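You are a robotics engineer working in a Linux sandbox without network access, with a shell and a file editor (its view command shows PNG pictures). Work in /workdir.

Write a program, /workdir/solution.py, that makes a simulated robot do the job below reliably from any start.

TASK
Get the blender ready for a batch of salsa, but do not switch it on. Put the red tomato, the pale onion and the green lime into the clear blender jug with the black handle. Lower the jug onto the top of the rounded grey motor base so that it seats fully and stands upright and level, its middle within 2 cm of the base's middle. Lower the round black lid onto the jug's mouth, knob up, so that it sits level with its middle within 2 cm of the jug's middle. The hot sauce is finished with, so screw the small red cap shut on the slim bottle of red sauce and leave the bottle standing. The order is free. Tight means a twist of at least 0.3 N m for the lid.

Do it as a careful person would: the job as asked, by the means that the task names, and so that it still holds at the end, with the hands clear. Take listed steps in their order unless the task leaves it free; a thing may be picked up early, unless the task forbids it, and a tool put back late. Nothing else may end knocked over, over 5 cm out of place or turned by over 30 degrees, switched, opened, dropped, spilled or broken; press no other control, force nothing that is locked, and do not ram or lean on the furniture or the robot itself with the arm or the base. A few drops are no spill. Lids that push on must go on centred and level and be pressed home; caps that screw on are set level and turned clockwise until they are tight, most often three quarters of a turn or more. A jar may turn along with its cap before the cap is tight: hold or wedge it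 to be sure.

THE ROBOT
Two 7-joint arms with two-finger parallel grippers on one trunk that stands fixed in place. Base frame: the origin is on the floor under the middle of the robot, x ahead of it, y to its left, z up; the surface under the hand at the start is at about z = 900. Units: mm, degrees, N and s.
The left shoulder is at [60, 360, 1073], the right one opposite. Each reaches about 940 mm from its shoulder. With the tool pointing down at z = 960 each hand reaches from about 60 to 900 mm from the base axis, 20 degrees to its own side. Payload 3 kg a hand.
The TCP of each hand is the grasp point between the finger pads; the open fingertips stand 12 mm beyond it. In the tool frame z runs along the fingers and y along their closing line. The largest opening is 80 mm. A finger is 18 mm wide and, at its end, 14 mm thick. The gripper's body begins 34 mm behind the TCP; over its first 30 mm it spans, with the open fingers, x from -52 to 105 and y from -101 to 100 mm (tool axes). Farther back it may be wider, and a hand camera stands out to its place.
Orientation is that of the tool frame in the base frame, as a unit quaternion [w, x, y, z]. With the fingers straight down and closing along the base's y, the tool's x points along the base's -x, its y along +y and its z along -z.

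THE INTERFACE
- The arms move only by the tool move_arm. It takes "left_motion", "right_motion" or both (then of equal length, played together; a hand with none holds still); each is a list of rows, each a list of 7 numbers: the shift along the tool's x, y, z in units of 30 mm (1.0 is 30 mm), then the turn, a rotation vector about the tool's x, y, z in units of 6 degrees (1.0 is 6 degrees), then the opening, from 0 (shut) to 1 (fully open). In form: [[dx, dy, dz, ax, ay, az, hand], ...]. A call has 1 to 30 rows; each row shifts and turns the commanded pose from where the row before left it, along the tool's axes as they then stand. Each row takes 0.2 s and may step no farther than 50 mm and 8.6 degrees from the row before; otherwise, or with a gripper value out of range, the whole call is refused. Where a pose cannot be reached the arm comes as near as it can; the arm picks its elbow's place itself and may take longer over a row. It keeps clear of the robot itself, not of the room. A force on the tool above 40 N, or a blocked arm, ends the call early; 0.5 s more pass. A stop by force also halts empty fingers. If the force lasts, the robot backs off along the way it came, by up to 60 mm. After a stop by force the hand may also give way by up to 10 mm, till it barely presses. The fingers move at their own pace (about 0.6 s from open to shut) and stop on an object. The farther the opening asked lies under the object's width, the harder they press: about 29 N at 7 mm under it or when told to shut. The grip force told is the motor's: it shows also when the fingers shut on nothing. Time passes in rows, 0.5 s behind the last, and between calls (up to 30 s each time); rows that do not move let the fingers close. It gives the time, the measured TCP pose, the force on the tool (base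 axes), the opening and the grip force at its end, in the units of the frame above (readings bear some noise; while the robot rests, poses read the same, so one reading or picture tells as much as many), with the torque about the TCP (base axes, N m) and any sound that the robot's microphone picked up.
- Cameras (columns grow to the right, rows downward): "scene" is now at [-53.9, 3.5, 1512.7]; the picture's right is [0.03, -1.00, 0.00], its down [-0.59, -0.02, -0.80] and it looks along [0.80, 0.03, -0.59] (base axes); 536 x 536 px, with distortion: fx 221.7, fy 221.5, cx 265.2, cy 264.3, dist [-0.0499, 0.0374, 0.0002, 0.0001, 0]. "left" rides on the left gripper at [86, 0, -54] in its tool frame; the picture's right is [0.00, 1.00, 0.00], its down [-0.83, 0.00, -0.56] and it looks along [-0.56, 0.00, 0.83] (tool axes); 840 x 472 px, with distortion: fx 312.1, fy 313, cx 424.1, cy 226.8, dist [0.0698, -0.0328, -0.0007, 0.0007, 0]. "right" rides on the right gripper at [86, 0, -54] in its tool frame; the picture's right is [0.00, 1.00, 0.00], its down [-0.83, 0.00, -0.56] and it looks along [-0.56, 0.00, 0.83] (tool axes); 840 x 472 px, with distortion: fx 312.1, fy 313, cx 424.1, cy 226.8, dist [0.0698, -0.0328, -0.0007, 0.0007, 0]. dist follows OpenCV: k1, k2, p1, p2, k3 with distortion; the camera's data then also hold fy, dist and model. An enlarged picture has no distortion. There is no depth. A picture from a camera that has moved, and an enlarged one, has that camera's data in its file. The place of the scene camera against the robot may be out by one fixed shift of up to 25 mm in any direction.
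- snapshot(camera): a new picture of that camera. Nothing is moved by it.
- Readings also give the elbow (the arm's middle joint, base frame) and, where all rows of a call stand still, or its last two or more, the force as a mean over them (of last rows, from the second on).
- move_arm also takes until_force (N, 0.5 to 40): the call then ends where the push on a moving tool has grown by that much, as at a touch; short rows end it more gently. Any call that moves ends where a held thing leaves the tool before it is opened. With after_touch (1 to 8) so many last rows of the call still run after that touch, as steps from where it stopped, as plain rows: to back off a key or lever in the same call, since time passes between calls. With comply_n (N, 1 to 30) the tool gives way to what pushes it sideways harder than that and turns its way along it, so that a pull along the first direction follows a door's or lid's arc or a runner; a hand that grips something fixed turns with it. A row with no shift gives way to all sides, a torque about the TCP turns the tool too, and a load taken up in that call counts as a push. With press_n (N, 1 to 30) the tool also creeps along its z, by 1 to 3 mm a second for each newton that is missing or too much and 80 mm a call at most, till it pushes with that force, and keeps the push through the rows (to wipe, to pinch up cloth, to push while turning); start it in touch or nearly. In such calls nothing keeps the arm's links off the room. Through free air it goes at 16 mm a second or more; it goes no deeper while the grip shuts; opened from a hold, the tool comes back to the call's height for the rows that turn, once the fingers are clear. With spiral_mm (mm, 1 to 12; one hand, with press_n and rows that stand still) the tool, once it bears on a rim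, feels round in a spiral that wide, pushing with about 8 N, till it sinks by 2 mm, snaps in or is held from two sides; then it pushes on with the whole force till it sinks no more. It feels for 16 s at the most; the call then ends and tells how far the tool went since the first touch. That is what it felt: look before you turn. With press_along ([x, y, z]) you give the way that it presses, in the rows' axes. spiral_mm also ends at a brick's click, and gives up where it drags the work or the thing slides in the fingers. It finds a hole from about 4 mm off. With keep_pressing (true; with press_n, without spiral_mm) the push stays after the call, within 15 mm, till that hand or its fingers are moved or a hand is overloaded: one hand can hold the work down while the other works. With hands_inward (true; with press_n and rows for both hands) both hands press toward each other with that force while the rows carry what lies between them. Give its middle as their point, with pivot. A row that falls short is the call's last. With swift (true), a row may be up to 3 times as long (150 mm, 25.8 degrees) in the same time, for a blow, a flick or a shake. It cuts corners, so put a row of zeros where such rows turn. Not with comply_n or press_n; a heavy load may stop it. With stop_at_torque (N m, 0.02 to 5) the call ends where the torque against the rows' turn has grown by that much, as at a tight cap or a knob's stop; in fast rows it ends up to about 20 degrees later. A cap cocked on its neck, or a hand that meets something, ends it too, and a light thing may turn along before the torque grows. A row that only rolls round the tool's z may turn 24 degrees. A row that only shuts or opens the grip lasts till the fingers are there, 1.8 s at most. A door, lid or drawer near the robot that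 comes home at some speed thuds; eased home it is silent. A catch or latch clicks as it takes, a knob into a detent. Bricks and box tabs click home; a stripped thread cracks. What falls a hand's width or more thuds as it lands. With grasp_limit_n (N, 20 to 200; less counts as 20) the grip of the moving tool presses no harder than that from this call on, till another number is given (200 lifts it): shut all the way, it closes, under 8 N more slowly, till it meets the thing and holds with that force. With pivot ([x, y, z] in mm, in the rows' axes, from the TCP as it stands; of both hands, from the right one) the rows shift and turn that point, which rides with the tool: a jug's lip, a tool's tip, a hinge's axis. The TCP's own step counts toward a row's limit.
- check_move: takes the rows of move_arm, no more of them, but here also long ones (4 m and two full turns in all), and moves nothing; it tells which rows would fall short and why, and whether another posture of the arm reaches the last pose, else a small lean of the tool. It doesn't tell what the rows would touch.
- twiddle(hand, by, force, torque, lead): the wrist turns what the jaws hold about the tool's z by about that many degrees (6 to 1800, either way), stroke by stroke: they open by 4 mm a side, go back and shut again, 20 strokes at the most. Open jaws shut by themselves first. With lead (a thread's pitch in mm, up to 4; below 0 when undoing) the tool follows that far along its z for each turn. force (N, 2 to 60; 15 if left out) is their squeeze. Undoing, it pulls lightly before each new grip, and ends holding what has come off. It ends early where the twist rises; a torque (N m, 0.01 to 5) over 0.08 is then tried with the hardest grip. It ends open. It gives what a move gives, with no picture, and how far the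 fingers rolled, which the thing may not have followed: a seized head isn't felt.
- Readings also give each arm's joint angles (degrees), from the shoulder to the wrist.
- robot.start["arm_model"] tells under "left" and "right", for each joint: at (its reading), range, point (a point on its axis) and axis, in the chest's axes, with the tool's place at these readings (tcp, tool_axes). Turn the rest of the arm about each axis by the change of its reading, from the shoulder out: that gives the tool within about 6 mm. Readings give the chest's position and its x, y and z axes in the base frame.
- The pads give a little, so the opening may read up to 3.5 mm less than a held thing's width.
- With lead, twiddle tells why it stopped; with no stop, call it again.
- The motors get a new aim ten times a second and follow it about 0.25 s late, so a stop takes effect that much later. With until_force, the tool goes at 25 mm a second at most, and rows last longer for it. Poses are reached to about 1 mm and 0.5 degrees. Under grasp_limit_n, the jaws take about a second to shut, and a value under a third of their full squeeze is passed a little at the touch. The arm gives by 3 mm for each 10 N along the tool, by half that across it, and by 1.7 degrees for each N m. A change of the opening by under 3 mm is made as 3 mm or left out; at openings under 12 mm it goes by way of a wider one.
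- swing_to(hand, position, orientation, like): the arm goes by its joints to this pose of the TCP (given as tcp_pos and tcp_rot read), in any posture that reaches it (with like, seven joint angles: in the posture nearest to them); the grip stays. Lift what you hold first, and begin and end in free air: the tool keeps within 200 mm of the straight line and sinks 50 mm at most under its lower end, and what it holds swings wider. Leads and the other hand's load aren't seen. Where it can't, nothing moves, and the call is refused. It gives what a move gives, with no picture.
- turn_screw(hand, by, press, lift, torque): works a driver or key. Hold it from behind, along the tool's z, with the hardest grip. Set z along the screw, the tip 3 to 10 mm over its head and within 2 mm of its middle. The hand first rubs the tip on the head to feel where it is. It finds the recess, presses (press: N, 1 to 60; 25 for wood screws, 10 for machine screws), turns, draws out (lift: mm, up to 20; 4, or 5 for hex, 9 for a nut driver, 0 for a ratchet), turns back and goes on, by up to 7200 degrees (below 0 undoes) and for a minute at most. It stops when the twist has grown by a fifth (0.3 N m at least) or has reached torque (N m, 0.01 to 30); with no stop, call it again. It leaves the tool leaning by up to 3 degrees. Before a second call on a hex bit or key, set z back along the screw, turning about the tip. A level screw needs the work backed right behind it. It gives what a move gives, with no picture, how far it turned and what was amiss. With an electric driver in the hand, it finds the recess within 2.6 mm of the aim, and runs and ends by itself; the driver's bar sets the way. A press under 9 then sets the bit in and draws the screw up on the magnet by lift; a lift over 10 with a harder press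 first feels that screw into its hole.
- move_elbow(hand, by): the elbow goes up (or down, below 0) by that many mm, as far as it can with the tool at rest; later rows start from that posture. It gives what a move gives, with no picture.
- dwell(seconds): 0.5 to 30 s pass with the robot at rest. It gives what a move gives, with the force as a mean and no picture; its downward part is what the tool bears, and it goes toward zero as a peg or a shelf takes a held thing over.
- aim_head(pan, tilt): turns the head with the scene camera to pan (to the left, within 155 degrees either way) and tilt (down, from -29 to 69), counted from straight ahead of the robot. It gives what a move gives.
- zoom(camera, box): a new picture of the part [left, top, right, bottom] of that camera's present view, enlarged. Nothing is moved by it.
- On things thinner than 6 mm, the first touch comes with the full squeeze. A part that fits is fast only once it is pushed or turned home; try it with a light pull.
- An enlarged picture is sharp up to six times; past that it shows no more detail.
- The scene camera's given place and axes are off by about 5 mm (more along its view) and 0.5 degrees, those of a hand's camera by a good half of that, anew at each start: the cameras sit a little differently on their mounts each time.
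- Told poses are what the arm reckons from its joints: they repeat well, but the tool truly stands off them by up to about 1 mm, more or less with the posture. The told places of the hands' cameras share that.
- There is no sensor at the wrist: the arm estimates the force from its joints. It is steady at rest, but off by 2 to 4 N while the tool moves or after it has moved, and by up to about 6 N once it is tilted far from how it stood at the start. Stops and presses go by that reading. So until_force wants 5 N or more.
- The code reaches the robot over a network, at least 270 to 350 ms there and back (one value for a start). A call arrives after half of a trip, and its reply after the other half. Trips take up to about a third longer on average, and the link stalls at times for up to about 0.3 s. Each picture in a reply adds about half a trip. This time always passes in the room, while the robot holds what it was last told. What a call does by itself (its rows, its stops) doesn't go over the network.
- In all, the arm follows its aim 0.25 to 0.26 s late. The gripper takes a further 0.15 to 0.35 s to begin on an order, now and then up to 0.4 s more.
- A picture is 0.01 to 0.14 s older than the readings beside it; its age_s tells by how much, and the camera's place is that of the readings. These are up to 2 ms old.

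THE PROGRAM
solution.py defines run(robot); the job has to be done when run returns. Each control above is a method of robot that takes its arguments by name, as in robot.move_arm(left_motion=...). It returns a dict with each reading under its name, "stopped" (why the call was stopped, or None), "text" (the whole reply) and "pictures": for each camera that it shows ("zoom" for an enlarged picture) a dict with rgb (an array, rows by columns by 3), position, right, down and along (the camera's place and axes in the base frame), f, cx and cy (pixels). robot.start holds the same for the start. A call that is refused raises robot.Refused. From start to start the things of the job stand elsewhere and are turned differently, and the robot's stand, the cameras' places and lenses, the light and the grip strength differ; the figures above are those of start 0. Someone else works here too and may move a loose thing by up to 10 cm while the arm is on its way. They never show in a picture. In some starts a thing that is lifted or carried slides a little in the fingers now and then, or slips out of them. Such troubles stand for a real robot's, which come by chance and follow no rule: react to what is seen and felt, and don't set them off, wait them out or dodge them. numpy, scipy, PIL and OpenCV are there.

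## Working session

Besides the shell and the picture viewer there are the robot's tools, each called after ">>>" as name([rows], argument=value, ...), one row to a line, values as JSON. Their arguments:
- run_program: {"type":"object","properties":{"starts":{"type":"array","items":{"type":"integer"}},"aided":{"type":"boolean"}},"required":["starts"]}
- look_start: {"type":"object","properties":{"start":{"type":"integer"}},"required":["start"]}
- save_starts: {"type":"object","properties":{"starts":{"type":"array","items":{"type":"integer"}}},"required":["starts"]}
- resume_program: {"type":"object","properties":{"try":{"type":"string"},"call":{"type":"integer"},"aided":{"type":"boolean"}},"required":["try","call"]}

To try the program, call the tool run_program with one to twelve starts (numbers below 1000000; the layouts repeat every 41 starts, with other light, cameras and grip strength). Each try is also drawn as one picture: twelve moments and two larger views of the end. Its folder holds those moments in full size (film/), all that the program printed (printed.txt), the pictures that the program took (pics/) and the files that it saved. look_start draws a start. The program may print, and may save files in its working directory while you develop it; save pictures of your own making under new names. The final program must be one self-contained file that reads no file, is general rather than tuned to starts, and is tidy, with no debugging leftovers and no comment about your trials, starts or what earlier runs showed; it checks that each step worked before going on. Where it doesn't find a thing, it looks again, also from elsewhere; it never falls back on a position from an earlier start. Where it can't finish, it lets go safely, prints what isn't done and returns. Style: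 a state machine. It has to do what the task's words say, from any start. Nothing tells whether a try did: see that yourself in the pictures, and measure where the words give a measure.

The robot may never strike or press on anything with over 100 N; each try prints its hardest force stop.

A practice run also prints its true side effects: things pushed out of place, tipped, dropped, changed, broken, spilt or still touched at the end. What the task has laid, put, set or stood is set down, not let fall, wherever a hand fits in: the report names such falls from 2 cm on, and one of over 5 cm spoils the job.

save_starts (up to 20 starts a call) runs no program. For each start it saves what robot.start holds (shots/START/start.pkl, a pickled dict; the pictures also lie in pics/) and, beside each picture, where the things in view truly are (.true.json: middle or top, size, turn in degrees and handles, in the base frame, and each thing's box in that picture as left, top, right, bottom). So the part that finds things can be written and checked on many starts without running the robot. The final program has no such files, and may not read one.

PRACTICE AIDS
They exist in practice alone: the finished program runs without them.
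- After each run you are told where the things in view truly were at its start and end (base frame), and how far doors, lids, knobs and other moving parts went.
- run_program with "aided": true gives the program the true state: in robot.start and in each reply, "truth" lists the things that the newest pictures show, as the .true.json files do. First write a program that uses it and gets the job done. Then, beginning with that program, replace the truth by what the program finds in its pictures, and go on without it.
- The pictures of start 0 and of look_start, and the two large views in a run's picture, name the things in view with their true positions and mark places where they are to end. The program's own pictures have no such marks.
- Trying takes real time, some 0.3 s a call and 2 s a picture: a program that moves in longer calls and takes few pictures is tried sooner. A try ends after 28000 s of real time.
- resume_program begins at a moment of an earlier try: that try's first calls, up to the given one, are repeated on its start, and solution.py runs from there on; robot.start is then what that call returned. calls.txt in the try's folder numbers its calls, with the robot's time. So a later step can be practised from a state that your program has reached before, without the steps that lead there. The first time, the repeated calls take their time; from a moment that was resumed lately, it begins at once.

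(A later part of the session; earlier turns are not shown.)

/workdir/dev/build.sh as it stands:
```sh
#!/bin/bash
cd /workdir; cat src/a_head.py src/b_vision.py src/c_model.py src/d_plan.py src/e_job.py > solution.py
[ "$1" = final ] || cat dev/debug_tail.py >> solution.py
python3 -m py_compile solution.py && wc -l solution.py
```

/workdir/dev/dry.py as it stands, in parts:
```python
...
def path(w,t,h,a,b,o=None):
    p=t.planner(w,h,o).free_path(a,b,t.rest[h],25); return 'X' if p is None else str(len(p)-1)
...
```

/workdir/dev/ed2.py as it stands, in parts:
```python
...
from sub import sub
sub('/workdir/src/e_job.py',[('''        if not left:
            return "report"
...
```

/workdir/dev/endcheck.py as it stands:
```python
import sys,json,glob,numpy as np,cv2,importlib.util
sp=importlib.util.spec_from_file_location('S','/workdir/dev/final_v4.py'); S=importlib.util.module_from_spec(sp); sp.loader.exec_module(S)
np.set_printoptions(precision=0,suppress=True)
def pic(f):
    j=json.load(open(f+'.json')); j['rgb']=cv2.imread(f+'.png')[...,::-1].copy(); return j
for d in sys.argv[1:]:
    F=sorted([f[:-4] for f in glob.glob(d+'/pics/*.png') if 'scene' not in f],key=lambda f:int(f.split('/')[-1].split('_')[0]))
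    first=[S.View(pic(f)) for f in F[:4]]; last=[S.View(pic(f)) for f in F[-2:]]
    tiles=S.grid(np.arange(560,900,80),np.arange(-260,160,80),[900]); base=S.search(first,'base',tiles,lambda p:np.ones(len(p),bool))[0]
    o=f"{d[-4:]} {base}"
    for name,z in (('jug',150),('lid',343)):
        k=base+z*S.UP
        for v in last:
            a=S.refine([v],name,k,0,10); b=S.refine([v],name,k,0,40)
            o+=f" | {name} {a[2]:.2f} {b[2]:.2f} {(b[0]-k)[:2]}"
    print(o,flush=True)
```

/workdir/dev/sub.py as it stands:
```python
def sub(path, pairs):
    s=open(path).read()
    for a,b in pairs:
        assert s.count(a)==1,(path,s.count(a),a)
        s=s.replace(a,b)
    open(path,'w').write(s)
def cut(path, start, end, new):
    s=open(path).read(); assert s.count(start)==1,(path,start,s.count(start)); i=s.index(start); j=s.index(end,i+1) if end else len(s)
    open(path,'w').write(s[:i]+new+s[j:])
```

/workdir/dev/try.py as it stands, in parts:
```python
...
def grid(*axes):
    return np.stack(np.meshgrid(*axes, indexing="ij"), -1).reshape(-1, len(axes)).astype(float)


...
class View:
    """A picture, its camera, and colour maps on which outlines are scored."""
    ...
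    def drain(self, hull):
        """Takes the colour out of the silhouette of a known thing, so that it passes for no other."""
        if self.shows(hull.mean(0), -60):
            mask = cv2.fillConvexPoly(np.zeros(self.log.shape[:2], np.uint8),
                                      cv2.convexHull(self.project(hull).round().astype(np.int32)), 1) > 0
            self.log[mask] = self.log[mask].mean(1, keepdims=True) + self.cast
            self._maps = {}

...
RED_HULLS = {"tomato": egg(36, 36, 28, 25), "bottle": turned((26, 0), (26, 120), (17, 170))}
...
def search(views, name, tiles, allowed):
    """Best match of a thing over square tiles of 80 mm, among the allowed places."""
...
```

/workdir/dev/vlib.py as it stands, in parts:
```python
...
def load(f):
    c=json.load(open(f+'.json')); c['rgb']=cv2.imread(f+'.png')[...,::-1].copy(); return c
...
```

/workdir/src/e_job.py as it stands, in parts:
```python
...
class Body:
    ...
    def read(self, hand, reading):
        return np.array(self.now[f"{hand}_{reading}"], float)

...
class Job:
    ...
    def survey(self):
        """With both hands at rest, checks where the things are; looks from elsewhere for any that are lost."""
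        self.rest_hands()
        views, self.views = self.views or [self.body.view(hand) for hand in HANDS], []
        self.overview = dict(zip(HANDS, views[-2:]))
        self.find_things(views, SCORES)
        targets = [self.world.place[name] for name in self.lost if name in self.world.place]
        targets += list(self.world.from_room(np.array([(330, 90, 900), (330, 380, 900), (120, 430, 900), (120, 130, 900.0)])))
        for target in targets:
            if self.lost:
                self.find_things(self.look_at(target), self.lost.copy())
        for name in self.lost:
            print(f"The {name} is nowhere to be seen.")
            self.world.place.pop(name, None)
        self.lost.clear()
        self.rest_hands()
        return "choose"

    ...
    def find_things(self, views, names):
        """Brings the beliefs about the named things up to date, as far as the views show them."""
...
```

View /workdir/v/a.png

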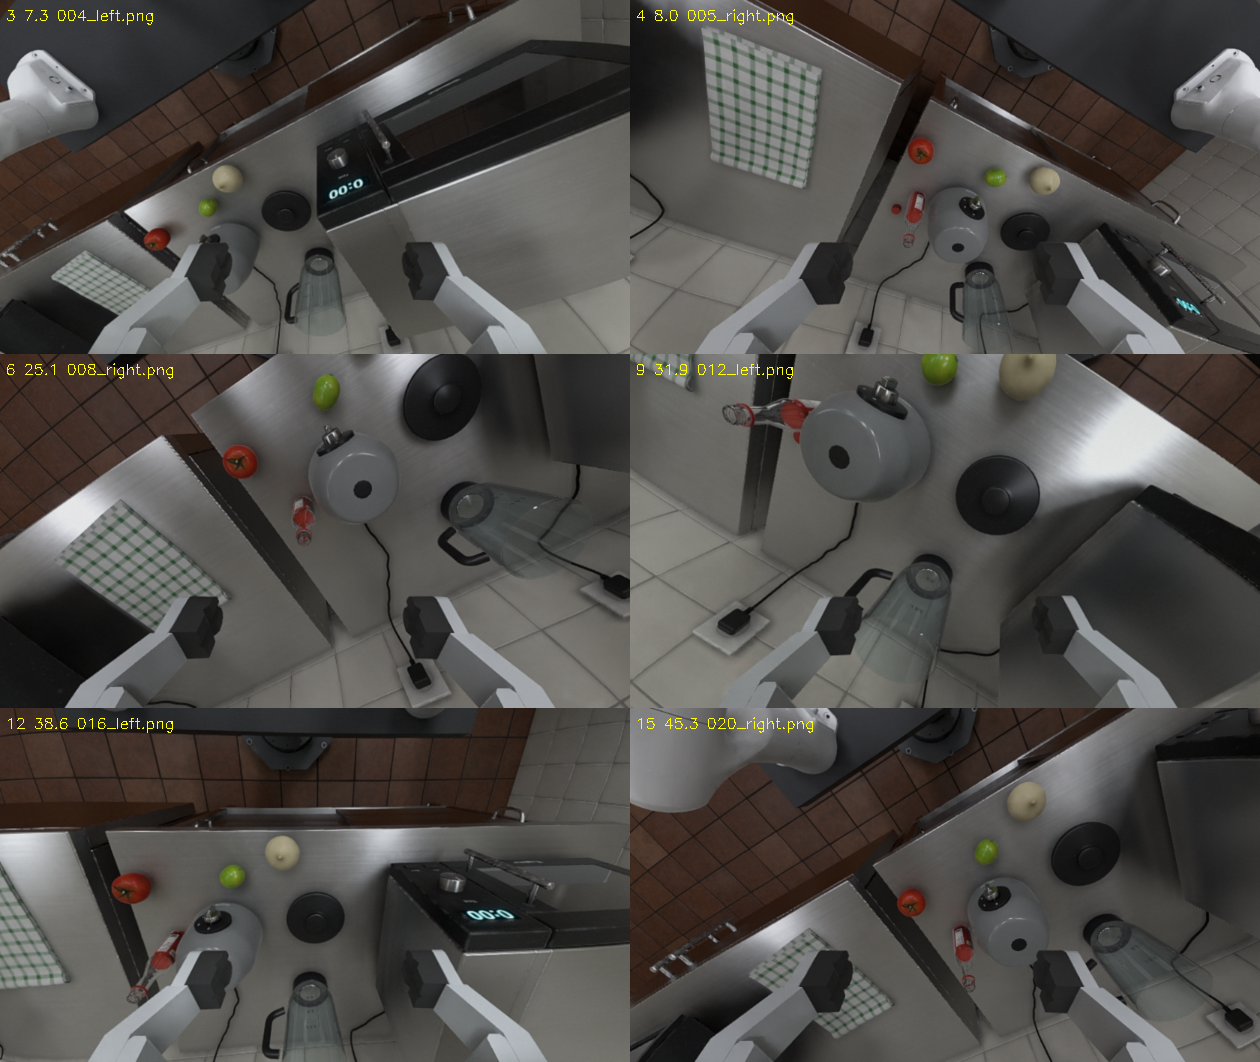

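```bash
cd /workdir; cat runs/059_start3021/printed.txt; grep -l "nowhere" runs/0[5-6]*/printed.txt; cat > dev/capfind.py <<'E'
exec(open('/workdir/dev/endcheck.py').read().split("for d in sys")[0])
np.set_printoptions(precision=1)
d=sys.argv[1]
F=sorted([f[:-4] for f in glob.glob(d+'/pics/*.png') if 'scene' not in f],key=lambda f:int(f.split('/')[-1].split('_')[0]))[:8]
V=[S.View(pic(f)) for f in F]
for v in V: v.drain(np.array([634,-261,900])+S.RED_HULLS['bottle']); v.drain(np.array([486,-316,900])+S.RED_HULLS['tomato'])
tiles=S.grid(np.arange(500,900,80),np.arange(-360,-100,80),[900]); A=lambda p:np.ones(len(p),bool)
print('all4',S.search(V[:4],'cap',tiles,A)); print('rest2',S.search(V[2:4],'cap',tiles,A))
for f,v in zip(F,V): print(f[-9:],S.search([v],'cap',tiles,A))
E
python3 dev/capfind.py runs/068_start3021;  python3 dev/capfind.py runs/068_start28 | head -6
```

```text
The cap is nowhere to be seen.
reach: the right arm took another posture
The blender is ready and the sauce is shut.
runs/050_start2059/printed.txt
runs/051_start2059/printed.txt
runs/059_start3021/printed.txt
runs/068_start3021/printed.txt
all4 (array([ 702.8, -301.7,  900. ]), 0.0, np.float64(0.28228150914947037))
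rest2 (array([ 703.3, -300. ,  900. ]), 0.0, np.float64(0.3942139411228709))
/000_left (array([ 465.7, -274.8,  900. ]), 0.0, np.float64(0.11922924220561981))
000_right (array([ 702.8, -303.5,  900. ]), 0.0, np.float64(0.38275086879730225))
/004_left (array([ 465.3, -270.3,  900. ]), 0.0, np.float64(0.203704833984375))
005_right (array([ 703.2, -300.2,  900. ]), 0.0, np.float64(0.7896266579627991))
008_right (array([ 598.3, -236.8,  900. ]), 0.0, np.float64(0.07368354499340057))
/012_left (array([ 704.2, -296.2,  900. ]), 0.0, np.float64(0.25551241636276245))
/016_left (array([ 467.5, -272.8,  900. ]), 0.0, np.float64(0.11500132083892822))
020_right (array([ 531.2, -365.5,  900. ]), 0.0, np.float64(0.09933875501155853))
all4 (array([ 702.3, -303. ,  900. ]), 0.0, np.float64(0.4010569588281214))
rest2 (array([ 703.8, -303.2,  900. ]), 0.0, np.float64(0.40409960271790624))
/000_left (array([ 461.3, -277.2,  900. ]), 0.0, np.float64(0.13505619764328003))
000_right (array([ 701.5, -302.5,  900. ]), 0.0, np.float64(0.7953982353210449))
/004_left (array([ 479. , -267.2,  900. ]), 0.0, np.float64(0.14467574656009674))
005_right (array([ 703.8, -303.2,  900. ]), 0.0, np.float64(0.8038411140441895))
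```

```bash
cd /workdir; cat > dev/ed3.py <<'E'
import sys; sys.path.insert(0,'/workdir/dev')
from sub import sub
sub('/workdir/src/e_job.py',[('''        for name in self.lost:
            print(f"The {name} is nowhere''','''        for view in views:  # a thing may show in one view only
            self.find_things([view], self.lost.copy())
        for name in self.lost:
            print(f"The {name} is nowhere''')])
E
python3 dev/ed3.py; dev/build.sh final; cp solution.py dev/final_v5.py; diff dev/final_v4.py dev/final_v5.py; python3 -m pyflakes solution.py 2>&1 | head
```

```text
1684 solution.py
486a487,491
>     def droops(self, q):
>         """Whether the elbow is swung out sideways and not well above the tool. A swing would raise it unasked."""
>         one_side, other_side = self.link_balls(q)[:, 3:5, 2].T
>         return (np.abs(one_side - other_side) > 30) & ((one_side + other_side) / 2 < self.pose(q)[0][:, 2] + 45)
> 
869a875,876
>         drooping = sum(self.arm.droops((t * nodes[:, None] + (1 - t) * nodes).reshape(-1, 7)) for t in (0, 0.2, 0.4))
>         length += 150 * (drooping.reshape(length.shape) + drooping.reshape(length.shape).T)
1132c1139
<     "jug": "the jug is not on the motor base", "onion": "the onion is not in the jug",
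---
>     "jug": "the jug is not centred on the motor base", "onion": "the onion is not in the jug",
1202a1210,1211
>         for view in views:  # a thing may show in one view only
>             self.find_things([view], self.lost.copy())
1223c1232
<             return "report"
---
>             return "inspect"
1340a1350,1360
> 
>     def inspect(self):
>         """Sees whether the closed jug has stayed on the middle of the base."""
>         world = self.world
>         if {"jug", "lid"} <= self.done & set(world.place):
>             fits = [refine([view], name, world.place[name], world.yaw[name], 40)
>                     for view in self.overview.values() for name in ("jug", "lid")]
>             place, _, score = max(fits, key=lambda fit: fit[2])
>             if score < SCORES["jug"][0] or norm(flat(place - world.place["base"])) > 18:
>                 self.done.discard("jug")
>         return "report"
python3.13: No module named pyflakes
```

>>> run_program(starts=[3053,3054,3055,3056,3057,3058,3059,3060,3061,3062,3063,3064])

```text
start 3053: the program ran to its end; ended at 486 s after 212 calls; force stops 0; side effects: tomato broken; picture: runs/069_start3053/film.png
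truly, at the start (base frame, mm): tomato middle [458.0, -147.0, 925.0], turned -17.0 degrees; blender jug middle [760.0, 195.0, 1003.0], turned -90.0 degrees; onion middle [571.0, -19.0, 939.0], turned -156.0 degrees; lime middle [456.0, -8.0, 923.0], turned -126.0 degrees; blender middle [810.0, -36.0, 975.0], turned 176.0 degrees; blender lid middle [482.0, 231.0, 919.0], turned 94.0 degrees; hot sauce bottle middle [599.0, -169.0, 991.0], turned 57.0 degrees; microwave time dial middle [483.0, 411.0, 1057.0], turned to 0.0 degrees (shut 0.0, open 330.0); microwave start button middle [492.0, 389.0, 949.0], slid to -0.0 (shut 0.0, open 2.0); microwave stop button middle [492.0, 433.0, 949.0], slid to -0.0 (shut 0.0, open 2.0); microwave door middle [508.0, 656.0, 1051.0], turned to 0.0 degrees (shut 0.0, open 100.0)
truly, at the end (base frame, mm): tomato middle [786.0, -57.0, 1162.0], turned 98.0 degrees; blender jug middle [783.0, -41.0, 1153.0], turned -169.0 degrees; onion middle [827.0, -45.0, 1119.0], turned -161.0 degrees; lime middle [780.0, -10.0, 1130.0], turned -118.0 degrees; blender middle [810.0, -36.0, 975.0], turned 176.0 degrees; blender lid middle [809.0, -36.0, 1262.0], turned 52.0 degrees; hot sauce bottle middle [599.0, -170.0, 991.0], turned 60.0 degrees; microwave time dial middle [483.0, 411.0, 1057.0], turned to 0.0 degrees (shut 0.0, open 330.0)
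truly, parts that move: microwave time dial turns from 0 (shut) to 330 (open) degrees: 0 at the start, 0 to 0 on the way, 0 at the end; microwave start button slides from 0 (shut) to 2 (open) mm: -0 at the start, -0 to -0 on the way, -0 at the end; microwave stop button slides from 0 (shut) to 2 (open) mm: -0 at the start, -0 to -0 on the way, -0 at the end; microwave door turns from 0 (shut) to 100 (open) degrees: 0 at the start, 0 to 0 on the way, 0 at the end; blender drive turns from 0 (shut) to 180 (open) degrees: -0 at the start, -0 to -0 on the way, 0 at the end; blender speed dial turns from 0 (shut) to 120 (open) degrees: 0 at the start, 0 to 0 on the way, 0 at the end; microwave turntable turns from 0 (shut) to 90 (open) degrees: 0 at the start, 0 to 0 on the way, 0 at the end; right steel cupboard sliding door slides from 0 (shut) to 440 (open) mm: 0 at the start, 0 to 0 on the way, 0 at the end
reach: the jug is not where it was expected
The blender is ready and the sauce is shut.

start 3054: the program ran to its end; ended at 494 s after 222 calls; force stops 0; side effects: none; picture: runs/069_start3054/film.png
truly, at the start (base frame, mm): tomato middle [451.0, -173.0, 925.0], turned 5.0 degrees; blender jug middle [795.0, 233.0, 1003.0], turned -90.0 degrees; onion middle [394.0, 140.0, 939.0], turned 155.0 degrees; lime middle [409.0, 7.0, 923.0], turned 9.0 degrees; blender middle [678.0, -29.0, 975.0], turned -91.0 degrees; blender lid middle [431.0, 319.0, 919.0], turned 87.0 degrees; hot sauce bottle middle [493.0, -27.0, 991.0], turned -23.0 degrees; microwave time dial middle [383.0, 461.0, 1057.0], turned to 0.0 degrees (shut 0.0, open 330.0); microwave start button middle [392.0, 439.0, 949.0], slid to -0.0 (shut 0.0, open 2.0);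 blender drive middle [678.0, -29.0, 1046.0], turned to -0.0 degrees (shut 0.0, open 180.0)
truly, at the end (base frame, mm): tomato middle [678.0, -26.0, 1173.0], turned -10.0 degrees; blender jug middle [667.0, -52.0, 1153.0], turned -110.0 degrees; onion middle [652.0, -33.0, 1119.0], turned 111.0 degrees; lime middle [712.0, -22.0, 1134.0], turned -101.0 degrees; blender middle [678.0, -29.0, 975.0], turned -91.0 degrees; blender lid middle [674.0, -29.0, 1262.0], turned 75.0 degrees; hot sauce bottle middle [494.0, -26.0, 991.0], turned -25.0 degrees; microwave time dial middle [383.0, 461.0, 1057.0], turned to 0.0 degrees (shut 0.0, open 330.0)
truly, parts that move: microwave time dial turns from 0 (shut) to 330 (open) degrees: 0 at the start, 0 to 0 on the way, 0 at the end; microwave start button slides from 0 (shut) to 2 (open) mm: -0 at the start, -0 to -0 on the way, -0 at the end; blender drive turns from 0 (shut) to 180 (open) degrees: -0 at the start, -0 to -0 on the way, 0 at the end; blender speed dial turns from 0 (shut) to 120 (open) degrees: 0 at the start, 0 to 0 on the way, 0 at the end; microwave stop button slides from 0 (shut) to 2 (open) mm: -0 at the start, -0 to -0 on the way, -0 at the end; microwave door turns from 0 (shut) to 100 (open) degrees: 0 at the start, 0 to 0 on the way, 0 at the end; right steel cupboard sliding door slides from 0 (shut) to 440 (open) mm: 0 at the start, 0 to 0 on the way, 0 at the end; right wall cupboard door turns from 0 (shut) to 108 (open) degrees: 0 at the start, 0 to 0 on the way, 0 at the end
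The blender is ready and the sauce is shut.

start 3055: the program ran to its end; ended at 549 s after 257 calls; force stops 0; side effects: none; picture: runs/069_start3055/film.png
truly, at the start (base frame, mm): tomato middle [484.0, -245.0, 925.0], turned -123.0 degrees; blender jug middle [685.0, 143.0, 1003.0], turned -90.0 degrees; onion middle [408.0, 54.0, 939.0], turned -91.0 degrees; lime middle [492.0, -97.0, 923.0], turned 7.0 degrees; blender middle [796.0, -97.0, 975.0], turned -84.0 degrees; blender lid middle [451.0, 214.0, 919.0], turned 28.0 degrees; hot sauce bottle middle [795.0, -249.0, 991.0], turned 57.0 degrees; microwave time dial middle [433.0, 361.0, 1057.0], turned to 0.0 degrees (shut 0.0, open 330.0); blender speed dial middle [704.0, -108.0, 985.0], turned to 0.0 degrees (shut 0.0, open 120.0); blender drive middle [796.0, -97.0, 1046.0], turned to -0.0 degrees (shut 0.0, open 180.0)
truly, at the end (base frame, mm): tomato middle [821.0, -93.0, 1159.0], turned -154.0 degrees; blender jug middle [775.0, -114.0, 1153.0], turned -136.0 degrees; onion middle [798.0, -115.0, 1119.0], turned -55.0 degrees; lime middle [771.0, -66.0, 1141.0], turned 35.0 degrees; blender middle [796.0, -97.0, 975.0], turned -84.0 degrees; blender lid middle [794.0, -97.0, 1262.0], turned 19.0 degrees; hot sauce bottle middle [795.0, -248.0, 991.0], turned 10.0 degrees; microwave time dial middle [433.0, 361.0, 1057.0], turned to 0.0 degrees (shut 0.0, open 330.0)
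truly, parts that move: microwave time dial turns from 0 (shut) to 330 (open) degrees: 0 at the start, 0 to 0 on the way, 0 at the end; blender speed dial turns from 0 (shut) to 120 (open) degrees: 0 at the start, 0 to 0 on the way, 0 at the end; blender drive turns from 0 (shut) to 180 (open) degrees: -0 at the start, -0 to -0 on the way, -0 at the end; microwave start button slides from 0 (shut) to 2 (open) mm: -0 at the start, -0 to -0 on the way, -0 at the end; microwave stop button slides from 0 (shut) to 2 (open) mm: -0 at the start, -0 to -0 on the way, -0 at the end; microwave door turns from 0 (shut) to 100 (open) degrees: 0 at the start, 0 to 0 on the way, 0 at the end; microwave turntable turns from 0 (shut) to 90 (open) degrees: 0 at the start, 0 to 0 on the way, 0 at the end; right steel cupboard sliding door slides from 0 (shut) to 440 (open) mm: 0 at the start, 0 to 0 on the way, 0 at the end
reach: the jug is not where it was expected
The blender is ready and the sauce is shut.

start 3056: the program ran to its end; ended at 495 s after 239 calls; force stops 0; side effects: none; picture: runs/069_start3056/film.png
truly, at the start (base frame, mm): tomato middle [511.0, -182.0, 925.0], turned 158.0 degrees; blender jug middle [735.0, 156.0, 1003.0], turned -90.0 degrees; onion middle [509.0, 44.0, 939.0], turned -24.0 degrees; lime middle [592.0, -81.0, 923.0], turned 42.0 degrees; blender middle [762.0, -66.0, 975.0], turned 22.0 degrees; blender lid middle [560.0, 180.0, 919.0], turned -90.0 degrees; hot sauce bottle middle [908.0, -223.0, 991.0], turned 19.0 degrees; microwave time dial middle [533.0, 361.0, 1057.0], turned to 0.0 degrees (shut 0.0, open 330.0); microwave start button middle [542.0, 339.0, 949.0], slid to -0.0 (shut 0.0, open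 2.0); microwave stop button middle [542.0, 383.0, 949.0], slid to -0.0 (shut 0.0, open 2.0); blender drive middle [762.0, -66.0, 1046.0], turned to -0.0 degrees (shut 0.0, open 180.0); blender speed dial middle [797.0, -152.0, 985.0], turned to 0.0 degrees (shut 0.0, open 120.0)
truly, at the end (base frame, mm): tomato middle [788.0, -60.0, 1165.0], turned 149.0 degrees; blender jug middle [741.0, -81.0, 1153.0], turned -145.0 degrees; onion middle [757.0, -39.0, 1120.0], turned -24.0 degrees; lime middle [780.0, -100.0, 1128.0], turned -164.0 degrees; blender middle [762.0, -66.0, 975.0], turned 22.0 degrees; blender lid middle [764.0, -67.0, 1262.0], turned -112.0 degrees; hot sauce bottle middle [911.0, -222.0, 991.0], turned 11.0 degrees; microwave time dial middle [533.0, 361.0, 1057.0], turned to 0.0 degrees (shut 0.0, open 330.0)
truly, parts that move: microwave time dial turns from 0 (shut) to 330 (open) degrees: 0 at the start, 0 to 0 on the way, 0 at the end; microwave start button slides from 0 (shut) to 2 (open) mm: -0 at the start, -0 to -0 on the way, -0 at the end; microwave stop button slides from 0 (shut) to 2 (open) mm: -0 at the start, -0 to -0 on the way, -0 at the end; blender drive turns from 0 (shut) to 180 (open) degrees: -0 at the start, -0 to -0 on the way, 0 at the end; blender speed dial turns from 0 (shut) to 120 (open) degrees: 0 at the start, 0 to 0 on the way, 0 at the end; microwave door turns from 0 (shut) to 100 (open) degrees: 0 at the start, 0 to 0 on the way, 0 at the end; microwave turntable turns from 0 (shut) to 90 (open) degrees: 0 at the start, 0 to 0 on the way, 0 at the end; right steel cupboard sliding door slides from 0 (shut) to 440 (open) mm: 0 at the start, 0 to 0 on the way, 0 at the end
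The blender is ready and the sauce is shut.

start 3057: the program ran to its end; ended at 415 s after 195 calls; force stops 0; side effects: none; picture: runs/069_start3057/film.png
truly, at the start (base frame, mm): tomato middle [550.0, -190.0, 925.0], turned -16.0 degrees; blender jug middle [659.0, 95.0, 1003.0], turned -90.0 degrees; onion middle [409.0, -62.0, 939.0], turned 114.0 degrees; lime middle [457.0, -173.0, 923.0], turned 133.0 degrees; blender middle [751.0, -163.0, 975.0], turned 13.0 degrees; blender lid middle [451.0, 171.0, 919.0], turned 122.0 degrees; hot sauce bottle middle [517.0, -298.0, 991.0], turned -168.0 degrees; microwave time dial middle [433.0, 312.0, 1057.0], turned to 0.0 degrees (shut 0.0, open 330.0)
truly, at the end (base frame, mm): tomato middle [770.0, -179.0, 1164.0], turned 12.0 degrees; blender jug middle [731.0, -176.0, 1153.0], turned -136.0 degrees; onion middle [732.0, -175.0, 1119.0], turned 153.0 degrees; lime middle [775.0, -133.0, 1130.0], turned 154.0 degrees; blender middle [751.0, -163.0, 975.0], turned 13.0 degrees; blender lid middle [749.0, -159.0, 1262.0], turned 80.0 degrees; hot sauce bottle middle [521.0, -306.0, 991.0], turned 180.0 degrees; microwave time dial middle [433.0, 312.0, 1057.0], turned to 0.0 degrees (shut 0.0, open 330.0); lid middle [521.0, -306.0, 1078.0], turned 0.0 degrees; microwave door middle [458.0, 556.0, 1051.0], turned to 0.0 degrees (shut 0.0, open 100.0)
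truly, parts that move: microwave time dial turns from 0 (shut) to 330 (open) degrees: 0 at the start, 0 to 0 on the way, 0 at the end; microwave door turns from 0 (shut) to 100 (open) degrees: 0 at the start, 0 to 0 on the way, 0 at the end; blender drive turns from 0 (shut) to 180 (open) degrees: -0 at the start, -0 to -0 on the way, -0 at the end; blender speed dial turns from 0 (shut) to 120 (open) degrees: 0 at the start, 0 to 0 on the way, 0 at the end; microwave start button slides from 0 (shut) to 2 (open) mm: -0 at the start, -0 to -0 on the way, -0 at the end; microwave stop button slides from 0 (shut) to 2 (open) mm: -0 at the start, -0 to -0 on the way, -0 at the end; microwave turntable turns from 0 (shut) to 90 (open) degrees: 0 at the start, 0 to 0 on the way, 0 at the end; right steel cupboard sliding door slides from 0 (shut) to 440 (open) mm: 0 at the start, 0 to 0 on the way, 0 at the end
The blender is ready and the sauce is shut.

start 3058: the program ran to its end; ended at 456 s after 217 calls; force stops 0; side effects: none; picture: runs/069_start3058/film.png
truly, at the start (base frame, mm): tomato middle [325.0, -25.0, 925.0], turned 106.0 degrees; blender jug middle [724.0, 269.0, 1003.0], turned -90.0 degrees; onion middle [340.0, 180.0, 939.0], turned -90.0 degrees; lime middle [309.0, -122.0, 923.0], turned -134.0 degrees; blender middle [540.0, 72.0, 975.0], turned -77.0 degrees; blender lid middle [505.0, 268.0, 919.0], turned -177.0 degrees; hot sauce bottle middle [402.0, -126.0, 991.0], turned 53.0 degrees; microwave time dial middle [333.0, 512.0, 1057.0], turned to 0.0 degrees (shut 0.0, open 330.0); blender drive middle [540.0, 72.0, 1046.0], turned to -0.0 degrees (shut 0.0, open 180.0)
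truly, at the end (base frame, mm): tomato middle [540.0, 71.0, 1172.0], turned 72.0 degrees; blender jug middle [515.0, 61.0, 1153.0], turned -159.0 degrees; onion middle [548.0, 91.0, 1119.0], turned -82.0 degrees; lime middle [525.0, 35.0, 1134.0], turned 137.0 degrees; blender middle [540.0, 72.0, 975.0], turned -77.0 degrees; blender lid middle [540.0, 70.0, 1262.0], turned 179.0 degrees; hot sauce bottle middle [399.0, -131.0, 991.0], turned 40.0 degrees; lid middle [399.0, -131.0, 1078.0], turned 5.0 degrees; microwave time dial middle [333.0, 512.0, 1057.0], turned to 0.0 degrees (shut 0.0, open 330.0)
truly, parts that move: microwave time dial turns from 0 (shut) to 330 (open) degrees: 0 at the start, 0 to 0 on the way, 0 at the end; blender drive turns from 0 (shut) to 180 (open) degrees: -0 at the start, -0 to -0 on the way, -0 at the end; blender speed dial turns from 0 (shut) to 120 (open) degrees: 0 at the start, 0 to 0 on the way, 0 at the end; microwave start button slides from 0 (shut) to 2 (open) mm: -0 at the start, -0 to -0 on the way, -0 at the end; microwave stop button slides from 0 (shut) to 2 (open) mm: -0 at the start, -0 to -0 on the way, -0 at the end; right steel cupboard sliding door slides from 0 (shut) to 440 (open) mm: 0 at the start, 0 to 0 on the way, 0 at the end
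reach: the lid is not where it was expected
The blender is ready and the sauce is shut.

start 3059: the program ran to its end; ended at 542 s after 252 calls; force stops 0; side effects: none; picture: runs/069_start3059/film.png
truly, at the start (base frame, mm): tomato middle [447.0, -269.0, 925.0], turned 110.0 degrees; blender jug middle [841.0, 83.0, 1003.0], turned -90.0 degrees; onion middle [414.0, 88.0, 939.0], turned -147.0 degrees; lime middle [475.0, -134.0, 923.0], turned 85.0 degrees; blender middle [620.0, -90.0, 975.0], turned -90.0 degrees; blender lid middle [604.0, 146.0, 919.0], turned 130.0 degrees; hot sauce bottle middle [597.0, -231.0, 991.0], turned 134.0 degrees; microwave time dial middle [433.0, 362.0, 1057.0], turned to 0.0 degrees (shut 0.0, open 330.0); blender drive middle [620.0, -90.0, 1046.0], turned to -0.0 degrees (shut 0.0, open 180.0); blender speed dial middle [527.0, -90.0, 985.0], turned to 0.0 degrees (shut 0.0, open 120.0); microwave start button middle [442.0, 340.0, 949.0], slid to -0.0 (shut 0.0, open 2.0)
truly, at the end (base frame, mm): tomato middle [633.0, -121.0, 1163.0], turned 110.0 degrees; blender jug middle [595.0, -91.0, 1153.0], turned 177.0 degrees; onion middle [601.0, -100.0, 1119.0], turned -136.0 degrees; lime middle [656.0, -77.0, 1139.0], turned -167.0 degrees; blender middle [620.0, -90.0, 975.0], turned -90.0 degrees; blender lid middle [619.0, -92.0, 1262.0], turned 123.0 degrees; hot sauce bottle middle [598.0, -240.0, 991.0], turned 109.0 degrees; microwave time dial middle [433.0, 362.0, 1057.0], turned to 0.0 degrees (shut 0.0, open 330.0); lid middle [598.0, -240.0, 1078.0], turned -14.0 degrees
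truly, parts that move: microwave time dial turns from 0 (shut) to 330 (open) degrees: 0 at the start, 0 to 0 on the way, 0 at the end; blender drive turns from 0 (shut) to 180 (open) degrees: -0 at the start, -0 to -0 on the way, -0 at the end; blender speed dial turns from 0 (shut) to 120 (open) degrees: 0 at the start, 0 to 0 on the way, 0 at the end; microwave start button slides from 0 (shut) to 2 (open) mm: -0 at the start, -0 to -0 on the way, -0 at the end; microwave stop button slides from 0 (shut) to 2 (open) mm: -0 at the start, -0 to -0 on the way, -0 at the end; microwave door turns from 0 (shut) to 100 (open) degrees: 0 at the start, 0 to 0 on the way, 0 at the end; right steel cupboard sliding door slides from 0 (shut) to 440 (open) mm: 0 at the start, 0 to 0 on the way, 0 at the end
The blender is ready and the sauce is shut.

start 3060: the program ran to its end; ended at 454 s after 217 calls; force stops 0; side effects: none; picture: runs/069_start3060/film.png
truly, at the start (base frame, mm): tomato middle [478.0, -226.0, 925.0], turned 6.0 degrees; blender jug middle [753.0, 193.0, 1003.0], turned -90.0 degrees; onion middle [605.0, 28.0, 939.0], turned 170.0 degrees; lime middle [505.0, -66.0, 923.0], turned -64.0 degrees; blender middle [779.0, -40.0, 975.0], turned 23.0 degrees; blender lid middle [516.0, 216.0, 919.0], turned 102.0 degrees; hot sauce bottle middle [623.0, -214.0, 991.0], turned -180.0 degrees; microwave time dial middle [483.0, 362.0, 1057.0], turned to 0.0 degrees (shut 0.0, open 330.0); microwave start button middle [492.0, 340.0, 949.0], slid to -0.0 (shut 0.0, open 2.0); microwave stop button middle [492.0, 384.0, 949.0], slid to -0.0 (shut 0.0, open 2.0); microwave door middle [508.0, 606.0, 1051.0], turned to 0.0 degrees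 (shut 0.0, open 100.0)
truly, at the end (base frame, mm): tomato middle [779.0, -45.0, 1176.0], turned 51.0 degrees; blender jug middle [754.0, -45.0, 1153.0], turned -179.0 degrees; onion middle [757.0, -50.0, 1119.0], turned 166.0 degrees; lime middle [813.0, -41.0, 1134.0], turned -51.0 degrees; blender middle [779.0, -40.0, 975.0], turned 23.0 degrees; blender lid middle [779.0, -46.0, 1262.0], turned 46.0 degrees; hot sauce bottle middle [625.0, -221.0, 991.0], turned 170.0 degrees; microwave time dial middle [483.0, 362.0, 1057.0], turned to 0.0 degrees (shut 0.0, open 330.0)
truly, parts that move: microwave time dial turns from 0 (shut) to 330 (open) degrees: 0 at the start, 0 to 0 on the way, 0 at the end; microwave start button slides from 0 (shut) to 2 (open) mm: -0 at the start, -0 to -0 on the way, -0 at the end; microwave stop button slides from 0 (shut) to 2 (open) mm: -0 at the start, -0 to -0 on the way, -0 at the end; microwave door turns from 0 (shut) to 100 (open) degrees: 0 at the start, 0 to 0 on the way, 0 at the end; blender drive turns from 0 (shut) to 180 (open) degrees: -0 at the start, -0 to -0 on the way, -0 at the end; blender speed dial turns from 0 (shut) to 120 (open) degrees: 0 at the start, 0 to 0 on the way, 0 at the end; microwave turntable turns from 0 (shut) to 90 (open) degrees: 0 at the start, 0 to 0 on the way, 0 at the end; right steel cupboard sliding door slides from 0 (shut) to 440 (open) mm: 0 at the start, 0 to 0 on the way, 0 at the end
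The blender is ready and the sauce is shut.

start 3061: the program ran to its end; ended at 614 s after 302 calls; force stops 0; side effects: none; picture: runs/069_start3061/film.png
truly, at the start (base frame, mm): tomato middle [508.0, -248.0, 925.0], turned 3.0 degrees; blender jug middle [727.0, 131.0, 1003.0], turned -90.0 degrees; onion middle [513.0, 38.0, 939.0], turned -137.0 degrees; lime middle [507.0, -127.0, 923.0], turned -178.0 degrees; blender middle [690.0, -114.0, 975.0], turned -83.0 degrees; blender lid middle [514.0, 223.0, 919.0], turned -25.0 degrees; hot sauce bottle middle [653.0, -264.0, 991.0], turned -75.0 degrees; microwave time dial middle [483.0, 361.0, 1057.0], turned to 0.0 degrees (shut 0.0, open 330.0); blender drive middle [690.0, -114.0, 1046.0], turned to -0.0 degrees (shut 0.0, open 180.0); blender speed dial middle [598.0, -126.0, 985.0], turned to 0.0 degrees (shut 0.0, open 120.0); microwave start button middle [492.0, 339.0, 949.0], slid to -0.0 (shut 0.0, open 2.0)
truly, at the end (base frame, mm): tomato middle [688.0, -113.0, 1176.0], turned 72.0 degrees; blender jug middle [666.0, -113.0, 1153.0], turned 171.0 degrees; onion middle [672.0, -117.0, 1119.0], turned -92.0 degrees; lime middle [727.0, -112.0, 1139.0], turned 30.0 degrees; blender middle [690.0, -114.0, 975.0], turned -83.0 degrees; blender lid middle [691.0, -118.0, 1262.0], turned -40.0 degrees; hot sauce bottle middle [653.0, -264.0, 991.0], turned -105.0 degrees; microwave time dial middle [483.0, 361.0, 1057.0], turned to 0.0 degrees (shut 0.0, open 330.0)
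truly, parts that move: microwave time dial turns from 0 (shut) to 330 (open) degrees: 0 at the start, 0 to 0 on the way, 0 at the end; blender drive turns from 0 (shut) to 180 (open) degrees: -0 at the start, -0 to -0 on the way, 0 at the end; blender speed dial turns from 0 (shut) to 120 (open) degrees: 0 at the start, 0 to 0 on the way, 0 at the end; microwave start button slides from 0 (shut) to 2 (open) mm: -0 at the start, -0 to -0 on the way, -0 at the end; microwave stop button slides from 0 (shut) to 2 (open) mm: -0 at the start, -0 to -0 on the way, -0 at the end; microwave door turns from 0 (shut) to 100 (open) degrees: 0 at the start, 0 to 0 on the way, 0 at the end; right steel cupboard sliding door slides from 0 (shut) to 440 (open) mm: 0 at the start, 0 to 0 on the way, 0 at the end; microwave turntable turns from 0 (shut) to 90 (open) degrees: 0 at the start, 0 to 0 on the way, 0 at the end
carry: the right hand fell short of its pose
reach: the lid is not where it was expected
The blender is ready and the sauce is shut.

start 3062: the program ran to its end; ended at 547 s after 262 calls; force stops 0; side effects: none; picture: runs/069_start3062/film.png
truly, at the start (base frame, mm): tomato middle [486.0, -316.0, 925.0], turned -179.0 degrees; blender jug middle [826.0, 39.0, 1003.0], turned -90.0 degrees; onion middle [412.0, 7.0, 939.0], turned -67.0 degrees; lime middle [467.0, -108.0, 923.0], turned 134.0 degrees; blender middle [620.0, -140.0, 975.0], turned -90.0 degrees; blender lid middle [588.0, 80.0, 919.0], turned -102.0 degrees; hot sauce bottle middle [634.0, -261.0, 991.0], turned 177.0 degrees; microwave time dial middle [433.0, 312.0, 1057.0], turned to 0.0 degrees (shut 0.0, open 330.0); blender drive middle [620.0, -140.0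, 1046.0], turned to -0.0 degrees (shut 0.0, open 180.0)
truly, at the end (base frame, mm): tomato middle [630.0, -113.0, 1163.0], turned 176.0 degrees; blender jug middle [596.0, -147.0, 1153.0], turned -169.0 degrees; onion middle [602.0, -132.0, 1119.0], turned -65.0 degrees; lime middle [650.0, -163.0, 1141.0], turned 42.0 degrees; blender middle [620.0, -140.0, 975.0], turned -90.0 degrees; blender lid middle [619.0, -141.0, 1262.0], turned -98.0 degrees; hot sauce bottle middle [624.0, -282.0, 991.0], turned -174.0 degrees; microwave time dial middle [433.0, 312.0, 1057.0], turned to 0.0 degrees (shut 0.0, open 330.0); microwave door middle [458.0, 556.0, 1051.0], turned to 0.0 degrees (shut 0.0, open 100.0)
truly, parts that move: microwave time dial turns from 0 (shut) to 330 (open) degrees: 0 at the start, 0 to 0 on the way, 0 at the end; blender drive turns from 0 (shut) to 180 (open) degrees: -0 at the start, -0 to -0 on the way, 0 at the end; microwave door turns from 0 (shut) to 100 (open) degrees: 0 at the start, 0 to 0 on the way, 0 at the end; blender speed dial turns from 0 (shut) to 120 (open) degrees: 0 at the start, 0 to 0 on the way, 0 at the end; microwave start button slides from 0 (shut) to 2 (open) mm: -0 at the start, -0 to -0 on the way, -0 at the end; microwave stop button slides from 0 (shut) to 2 (open) mm: -0 at the start, -0 to -0 on the way, -0 at the end; right steel cupboard sliding door slides from 0 (shut) to 440 (open) mm: 0 at the start, 0 to 0 on the way, 0 at the end
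carry: the lid is not in the hand
The blender is ready and the sauce is shut.

start 3063: the program ran to its end; ended at 453 s after 220 calls; force stops 0; side effects: none; picture: runs/069_start3063/film.png
truly, at the start (base frame, mm): tomato middle [476.0, -223.0, 925.0], turned -8.0 degrees; blender jug middle [694.0, 176.0, 1003.0], turned -90.0 degrees; onion middle [416.0, 32.0, 939.0], turned 113.0 degrees; lime middle [448.0, -111.0, 923.0], turned -27.0 degrees; blender middle [620.0, -90.0, 975.0], turned -90.0 degrees; blender lid middle [434.0, 218.0, 919.0], turned -74.0 degrees; hot sauce bottle middle [617.0, -275.0, 991.0], turned 12.0 degrees; microwave time dial middle [433.0, 362.0, 1057.0], turned to 0.0 degrees (shut 0.0, open 330.0); blender drive middle [620.0, -90.0, 1046.0], turned to -0.0 degrees (shut 0.0, open 180.0); blender speed dial middle [527.0, -90.0, 985.0], turned to 0.0 degrees (shut 0.0, open 120.0)
truly, at the end (base frame, mm): tomato middle [619.0, -63.0, 1164.0], turned 2.0 degrees; blender jug middle [596.0, -104.0, 1153.0], turned -154.0 degrees; onion middle [597.0, -94.0, 1120.0], turned 120.0 degrees; lime middle [656.0, -96.0, 1132.0], turned -115.0 degrees; blender middle [620.0, -90.0, 975.0], turned -90.0 degrees; blender lid middle [616.0, -93.0, 1262.0], turned -101.0 degrees; hot sauce bottle middle [618.0, -274.0, 991.0], turned 7.0 degrees; microwave time dial middle [433.0, 362.0, 1057.0], turned to 0.0 degrees (shut 0.0, open 330.0); lid middle [618.0, -274.0, 1078.0], turned -6.0 degrees
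truly, parts that move: microwave time dial turns from 0 (shut) to 330 (open) degrees: 0 at the start, 0 to 0 on the way, 0 at the end; blender drive turns from 0 (shut) to 180 (open) degrees: -0 at the start, -0 to -0 on the way, 0 at the end; blender speed dial turns from 0 (shut) to 120 (open) degrees: 0 at the start, 0 to 0 on the way, 0 at the end; microwave start button slides from 0 (shut) to 2 (open) mm: -0 at the start, -0 to -0 on the way, -0 at the end; microwave stop button slides from 0 (shut) to 2 (open) mm: -0 at the start, -0 to -0 on the way, -0 at the end; microwave turntable turns from 0 (shut) to 90 (open) degrees: 0 at the start, 0 to 0 on the way, 0 at the end; microwave door turns from 0 (shut) to 100 (open) degrees: 0 at the start, 0 to 0 on the way, 0 at the end; right steel cupboard sliding door slides from 0 (shut) to 440 (open) mm: 0 at the start, 0 to 0 on the way, 0 at the end
The blender is ready and the sauce is shut.

start 3064: the program ran to its end; ended at 436 s after 201 calls; force stops 0; side effects: none; picture: runs/069_start3064/film.png
truly, at the start (base frame, mm): tomato middle [495.0, -180.0, 925.0], turned 76.0 degrees; blender jug middle [655.0, 200.0, 1003.0], turned -90.0 degrees; onion middle [459.0, 81.0, 939.0], turned -174.0 degrees; lime middle [402.0, -113.0, 923.0], turned -94.0 degrees; blender middle [704.0, -27.0, 975.0], turned -138.0 degrees; blender lid middle [460.0, 230.0, 919.0], turned -90.0 degrees; hot sauce bottle middle [772.0, -219.0, 991.0], turned 8.0 degrees; microwave time dial middle [433.0, 412.0, 1057.0], turned to 0.0 degrees (shut 0.0, open 330.0); microwave start button middle [442.0, 390.0, 949.0], slid to -0.0 (shut 0.0, open 2.0); microwave stop button middle [442.0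, 434.0, 949.0], slid to -0.0 (shut 0.0, open 2.0); blender speed dial middle [642.0, 42.0, 985.0], turned to 0.0 degrees (shut 0.0, open 120.0)
truly, at the end (base frame, mm): tomato middle [731.0, -44.0, 1160.0], turned 79.0 degrees; blender jug middle [682.0, -40.0, 1153.0], turned -152.0 degrees; onion middle [713.0, -9.0, 1119.0], turned 126.0 degrees; lime middle [680.0, -57.0, 1132.0], turned -30.0 degrees; blender middle [704.0, -27.0, 975.0], turned -138.0 degrees; blender lid middle [705.0, -28.0, 1262.0], turned -133.0 degrees; hot sauce bottle middle [773.0, -220.0, 991.0], turned 10.0 degrees; microwave time dial middle [433.0, 412.0, 1057.0], turned to 0.0 degrees (shut 0.0, open 330.0)
truly, parts that move: microwave time dial turns from 0 (shut) to 330 (open) degrees: 0 at the start, 0 to 0 on the way, 0 at the end; microwave start button slides from 0 (shut) to 2 (open) mm: -0 at the start, -0 to -0 on the way, -0 at the end; microwave stop button slides from 0 (shut) to 2 (open) mm: -0 at the start, -0 to -0 on the way, -0 at the end; blender speed dial turns from 0 (shut) to 120 (open) degrees: 0 at the start, 0 to 0 on the way, 0 at the end; blender drive turns from 0 (shut) to 180 (open) degrees: -0 at the start, -0 to -0 on the way, 0 at the end; microwave turntable turns from 0 (shut) to 90 (open) degrees: 0 at the start, 0 to 0 on the way, 0 at the end; right steel cupboard sliding door slides from 0 (shut) to 440 (open) mm: 0 at the start, 0 to 0 on the way, 0 at the end; microwave door turns from 0 (shut) to 100 (open) degrees: 0 at the start, 0 to 0 on the way, 0 at the end
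The blender is ready and the sauce is shut.
```

```bash
cd /workdir; python3 - <<'E'
import json,glob
d='runs/069_start3053/'
F=sorted([f for f in glob.glob(d+'pics/*.png') if '/000_' not in f],key=lambda f:int(f.split('/')[-1].split('_')[0]))
L=[l.split() for l in open(d+'calls.txt') if l[0].isdigit()]
it=iter(F); o=[]
for l in L:
    if l[-1]=='snapshot':
        f=next(it); p=json.load(open(f[:-4]+'.json'))['position']; o.append(f"{l[0]}:{l[1]} S{f.split('_')[-1][0]}{[round(x) for x in p]}")
    else: o.append(f"{l[0]}:{l[1]} {l[-1][0]}")
print('; '.join(o[:150]))
E
grep -n -i "tomato" dev/*.md notes* 2>/dev/null | head; cat dev/tomtest_tail.py
```

```text
1:15.6 s; 2:17.7 s; 3:18.1 Sl[239, 368, 1460]; 4:18.7 Sr[239, -368, 1462]; 5:51.8 s; 6:54.8 s; 7:56.4 m; 8:56.8 Sr[692, 235, 1258]; 9:60.2 s; 10:63.1 s; 11:64.8 m; 12:65.1 Sl[239, 368, 1460]; 13:65.7 Sr[239, -369, 1462]; 14:77.5 s; 15:80.2 s; 16:82.1 m; 17:82.4 Sl[717, 250, 1254]; 18:86.2 m; 19:86.5 Sl[733, 291, 1212]; 20:89.0 m; 21:89.3 Sl[741, 311, 1190]; 22:91.3 m; 23:92.8 m; 24:93.1 Sl[743, 311, 1211]; 25:95.2 m; 26:95.5 Sr[239, -369, 1462]; 27:98.9 m; 28:99.2 Sl[725, 309, 1353]; 29:101.2 m; 30:105.8 m; 31:106.1 Sl[802, 58, 1356]; 32:108.6 m; 33:110.1 m; 34:110.5 Sl[845, 32, 1362]; 35:111.5 Sr[239, -369, 1462]; 36:112.1 Sl[845, 32, 1362]; 37:116.4 m; 38:118.2 m; 39:120.5 m; 40:120.8 Sl[806, 46, 1382]; 41:124.4 s; 42:127.2 s; 43:128.8 m; 44:129.2 Sl[236, 361, 1460]; 45:129.7 Sr[239, -369, 1462]; 46:137.8 s; 47:140.5 s; 48:141.8 m; 49:142.2 Sl[566, -19, 1105]; 50:145.9 m; 51:146.2 Sl[596, -34, 1053]; 52:148.5 m; 53:148.9 Sl[611, -41, 1027]; 54:150.8 m; 55:152.2 m; 56:157.1 m; 57:160.5 m; 58:162.1 m; 59:162.5 Sl[822, -45, 1389]; 60:165.0 m; 61:166.4 m; 62:168.5 m; 63:168.8 Sl[786, -19, 1408]; 64:172.3 s; 65:175.4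 s; 66:175.8 Sl[236, 362, 1460]; 67:176.3 Sr[239, -369, 1462]; 68:182.8 s; 69:185.6 s; 70:187.3 m; 71:187.7 Sr[492, 13, 1085]; 72:191.5 m; 73:191.9 Sr[512, 22, 1028]; 74:194.4 m; 75:194.8 Sr[517, 26, 999]; 76:197.7 m; 77:199.2 m; 78:203.8 m; 79:208.8 m; 80:210.1 m; 81:210.4 Sr[833, -31, 1394]; 82:213.2 m; 83:215.0 m; 84:217.3 m; 85:217.7 Sr[792, -38, 1411]; 86:220.8 s; 87:223.6 s; 88:225.2 m; 89:225.6 Sl[236, 362, 1460]; 90:226.1 Sr[239, -369, 1462]; 91:233.4 s; 92:234.8 s; 93:236.0 m; 94:236.4 Sr[548, -227, 1041]; 95:239.8 m; 96:240.2 Sr[540, -216, 983]; 97:242.7 m; 98:243.0 Sr[536, -213, 954]; 99:249.3 m; 100:250.6 m; 101:252.3 m; 102:254.2 m; 103:255.5 m; 104:256.7 m; 105:258.5 m; 106:260.0 m; 107:261.2 m; 108:262.6 m; 109:264.1 m; 110:265.4 m; 111:266.6 m; 112:267.9 m; 113:269.6 m; 114:270.9 m; 115:272.4 m; 116:277.0 m; 117:281.4 m; 118:282.9 m; 119:283.3 Sr[836, -29, 1395]; 120:285.8 m; 121:287.4 m; 122:289.7 m; 123:290.1 Sr[796, -41, 1414]; 124:293.2 s; 125:295.8 s; 126:296.2 Sl[236, 362, 1460]; 127:296.7 Sr[239, -368, 1462]; 128:303.1 s; 129:306.1 s; 130:307.4 m; 131:307.7 Sr[461, 199, 1107]; 132:311.4 m; 133:311.8 Sr[485, 238, 1064]; 134:314.3 m; 135:314.6 Sr[498, 254, 1041]; 136:317.2 m; 137:318.7 m; 138:319.1 Sr[496, 254, 1063]; 139:323.7 m; 140:324.1 Sr[491, 252, 1421]; 141:329.5 m; 142:329.9 Sr[833, -29, 1420]; 143:331.2 m; 144:331.5 Sr[836, -28, 1419]; 145:333.2 m; 146:337.2 m; 147:338.8 m; 148:341.1 m; 149:341.4 Sr[797, -39, 1428]; 150:345.3 s

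_c2=Body.call
def _c3(self,control,**a):
    r=_c2(self,control,**a)
    if control=='move_arm':
        h='left' if 'left_motion' in a else 'right'
        if self.asked[h]<63.7: print(f"{self.asked[h]:.1f}:{self.read(h,'opening')}/{self.read(h,'grip_force')}{'!' if r else ''}",end=' ')
    return r
Body.call=_c3
def run(robot):
    j=Job(robot); j.steps=['tomato']
    j.report=lambda:'end'
    j.run()
```

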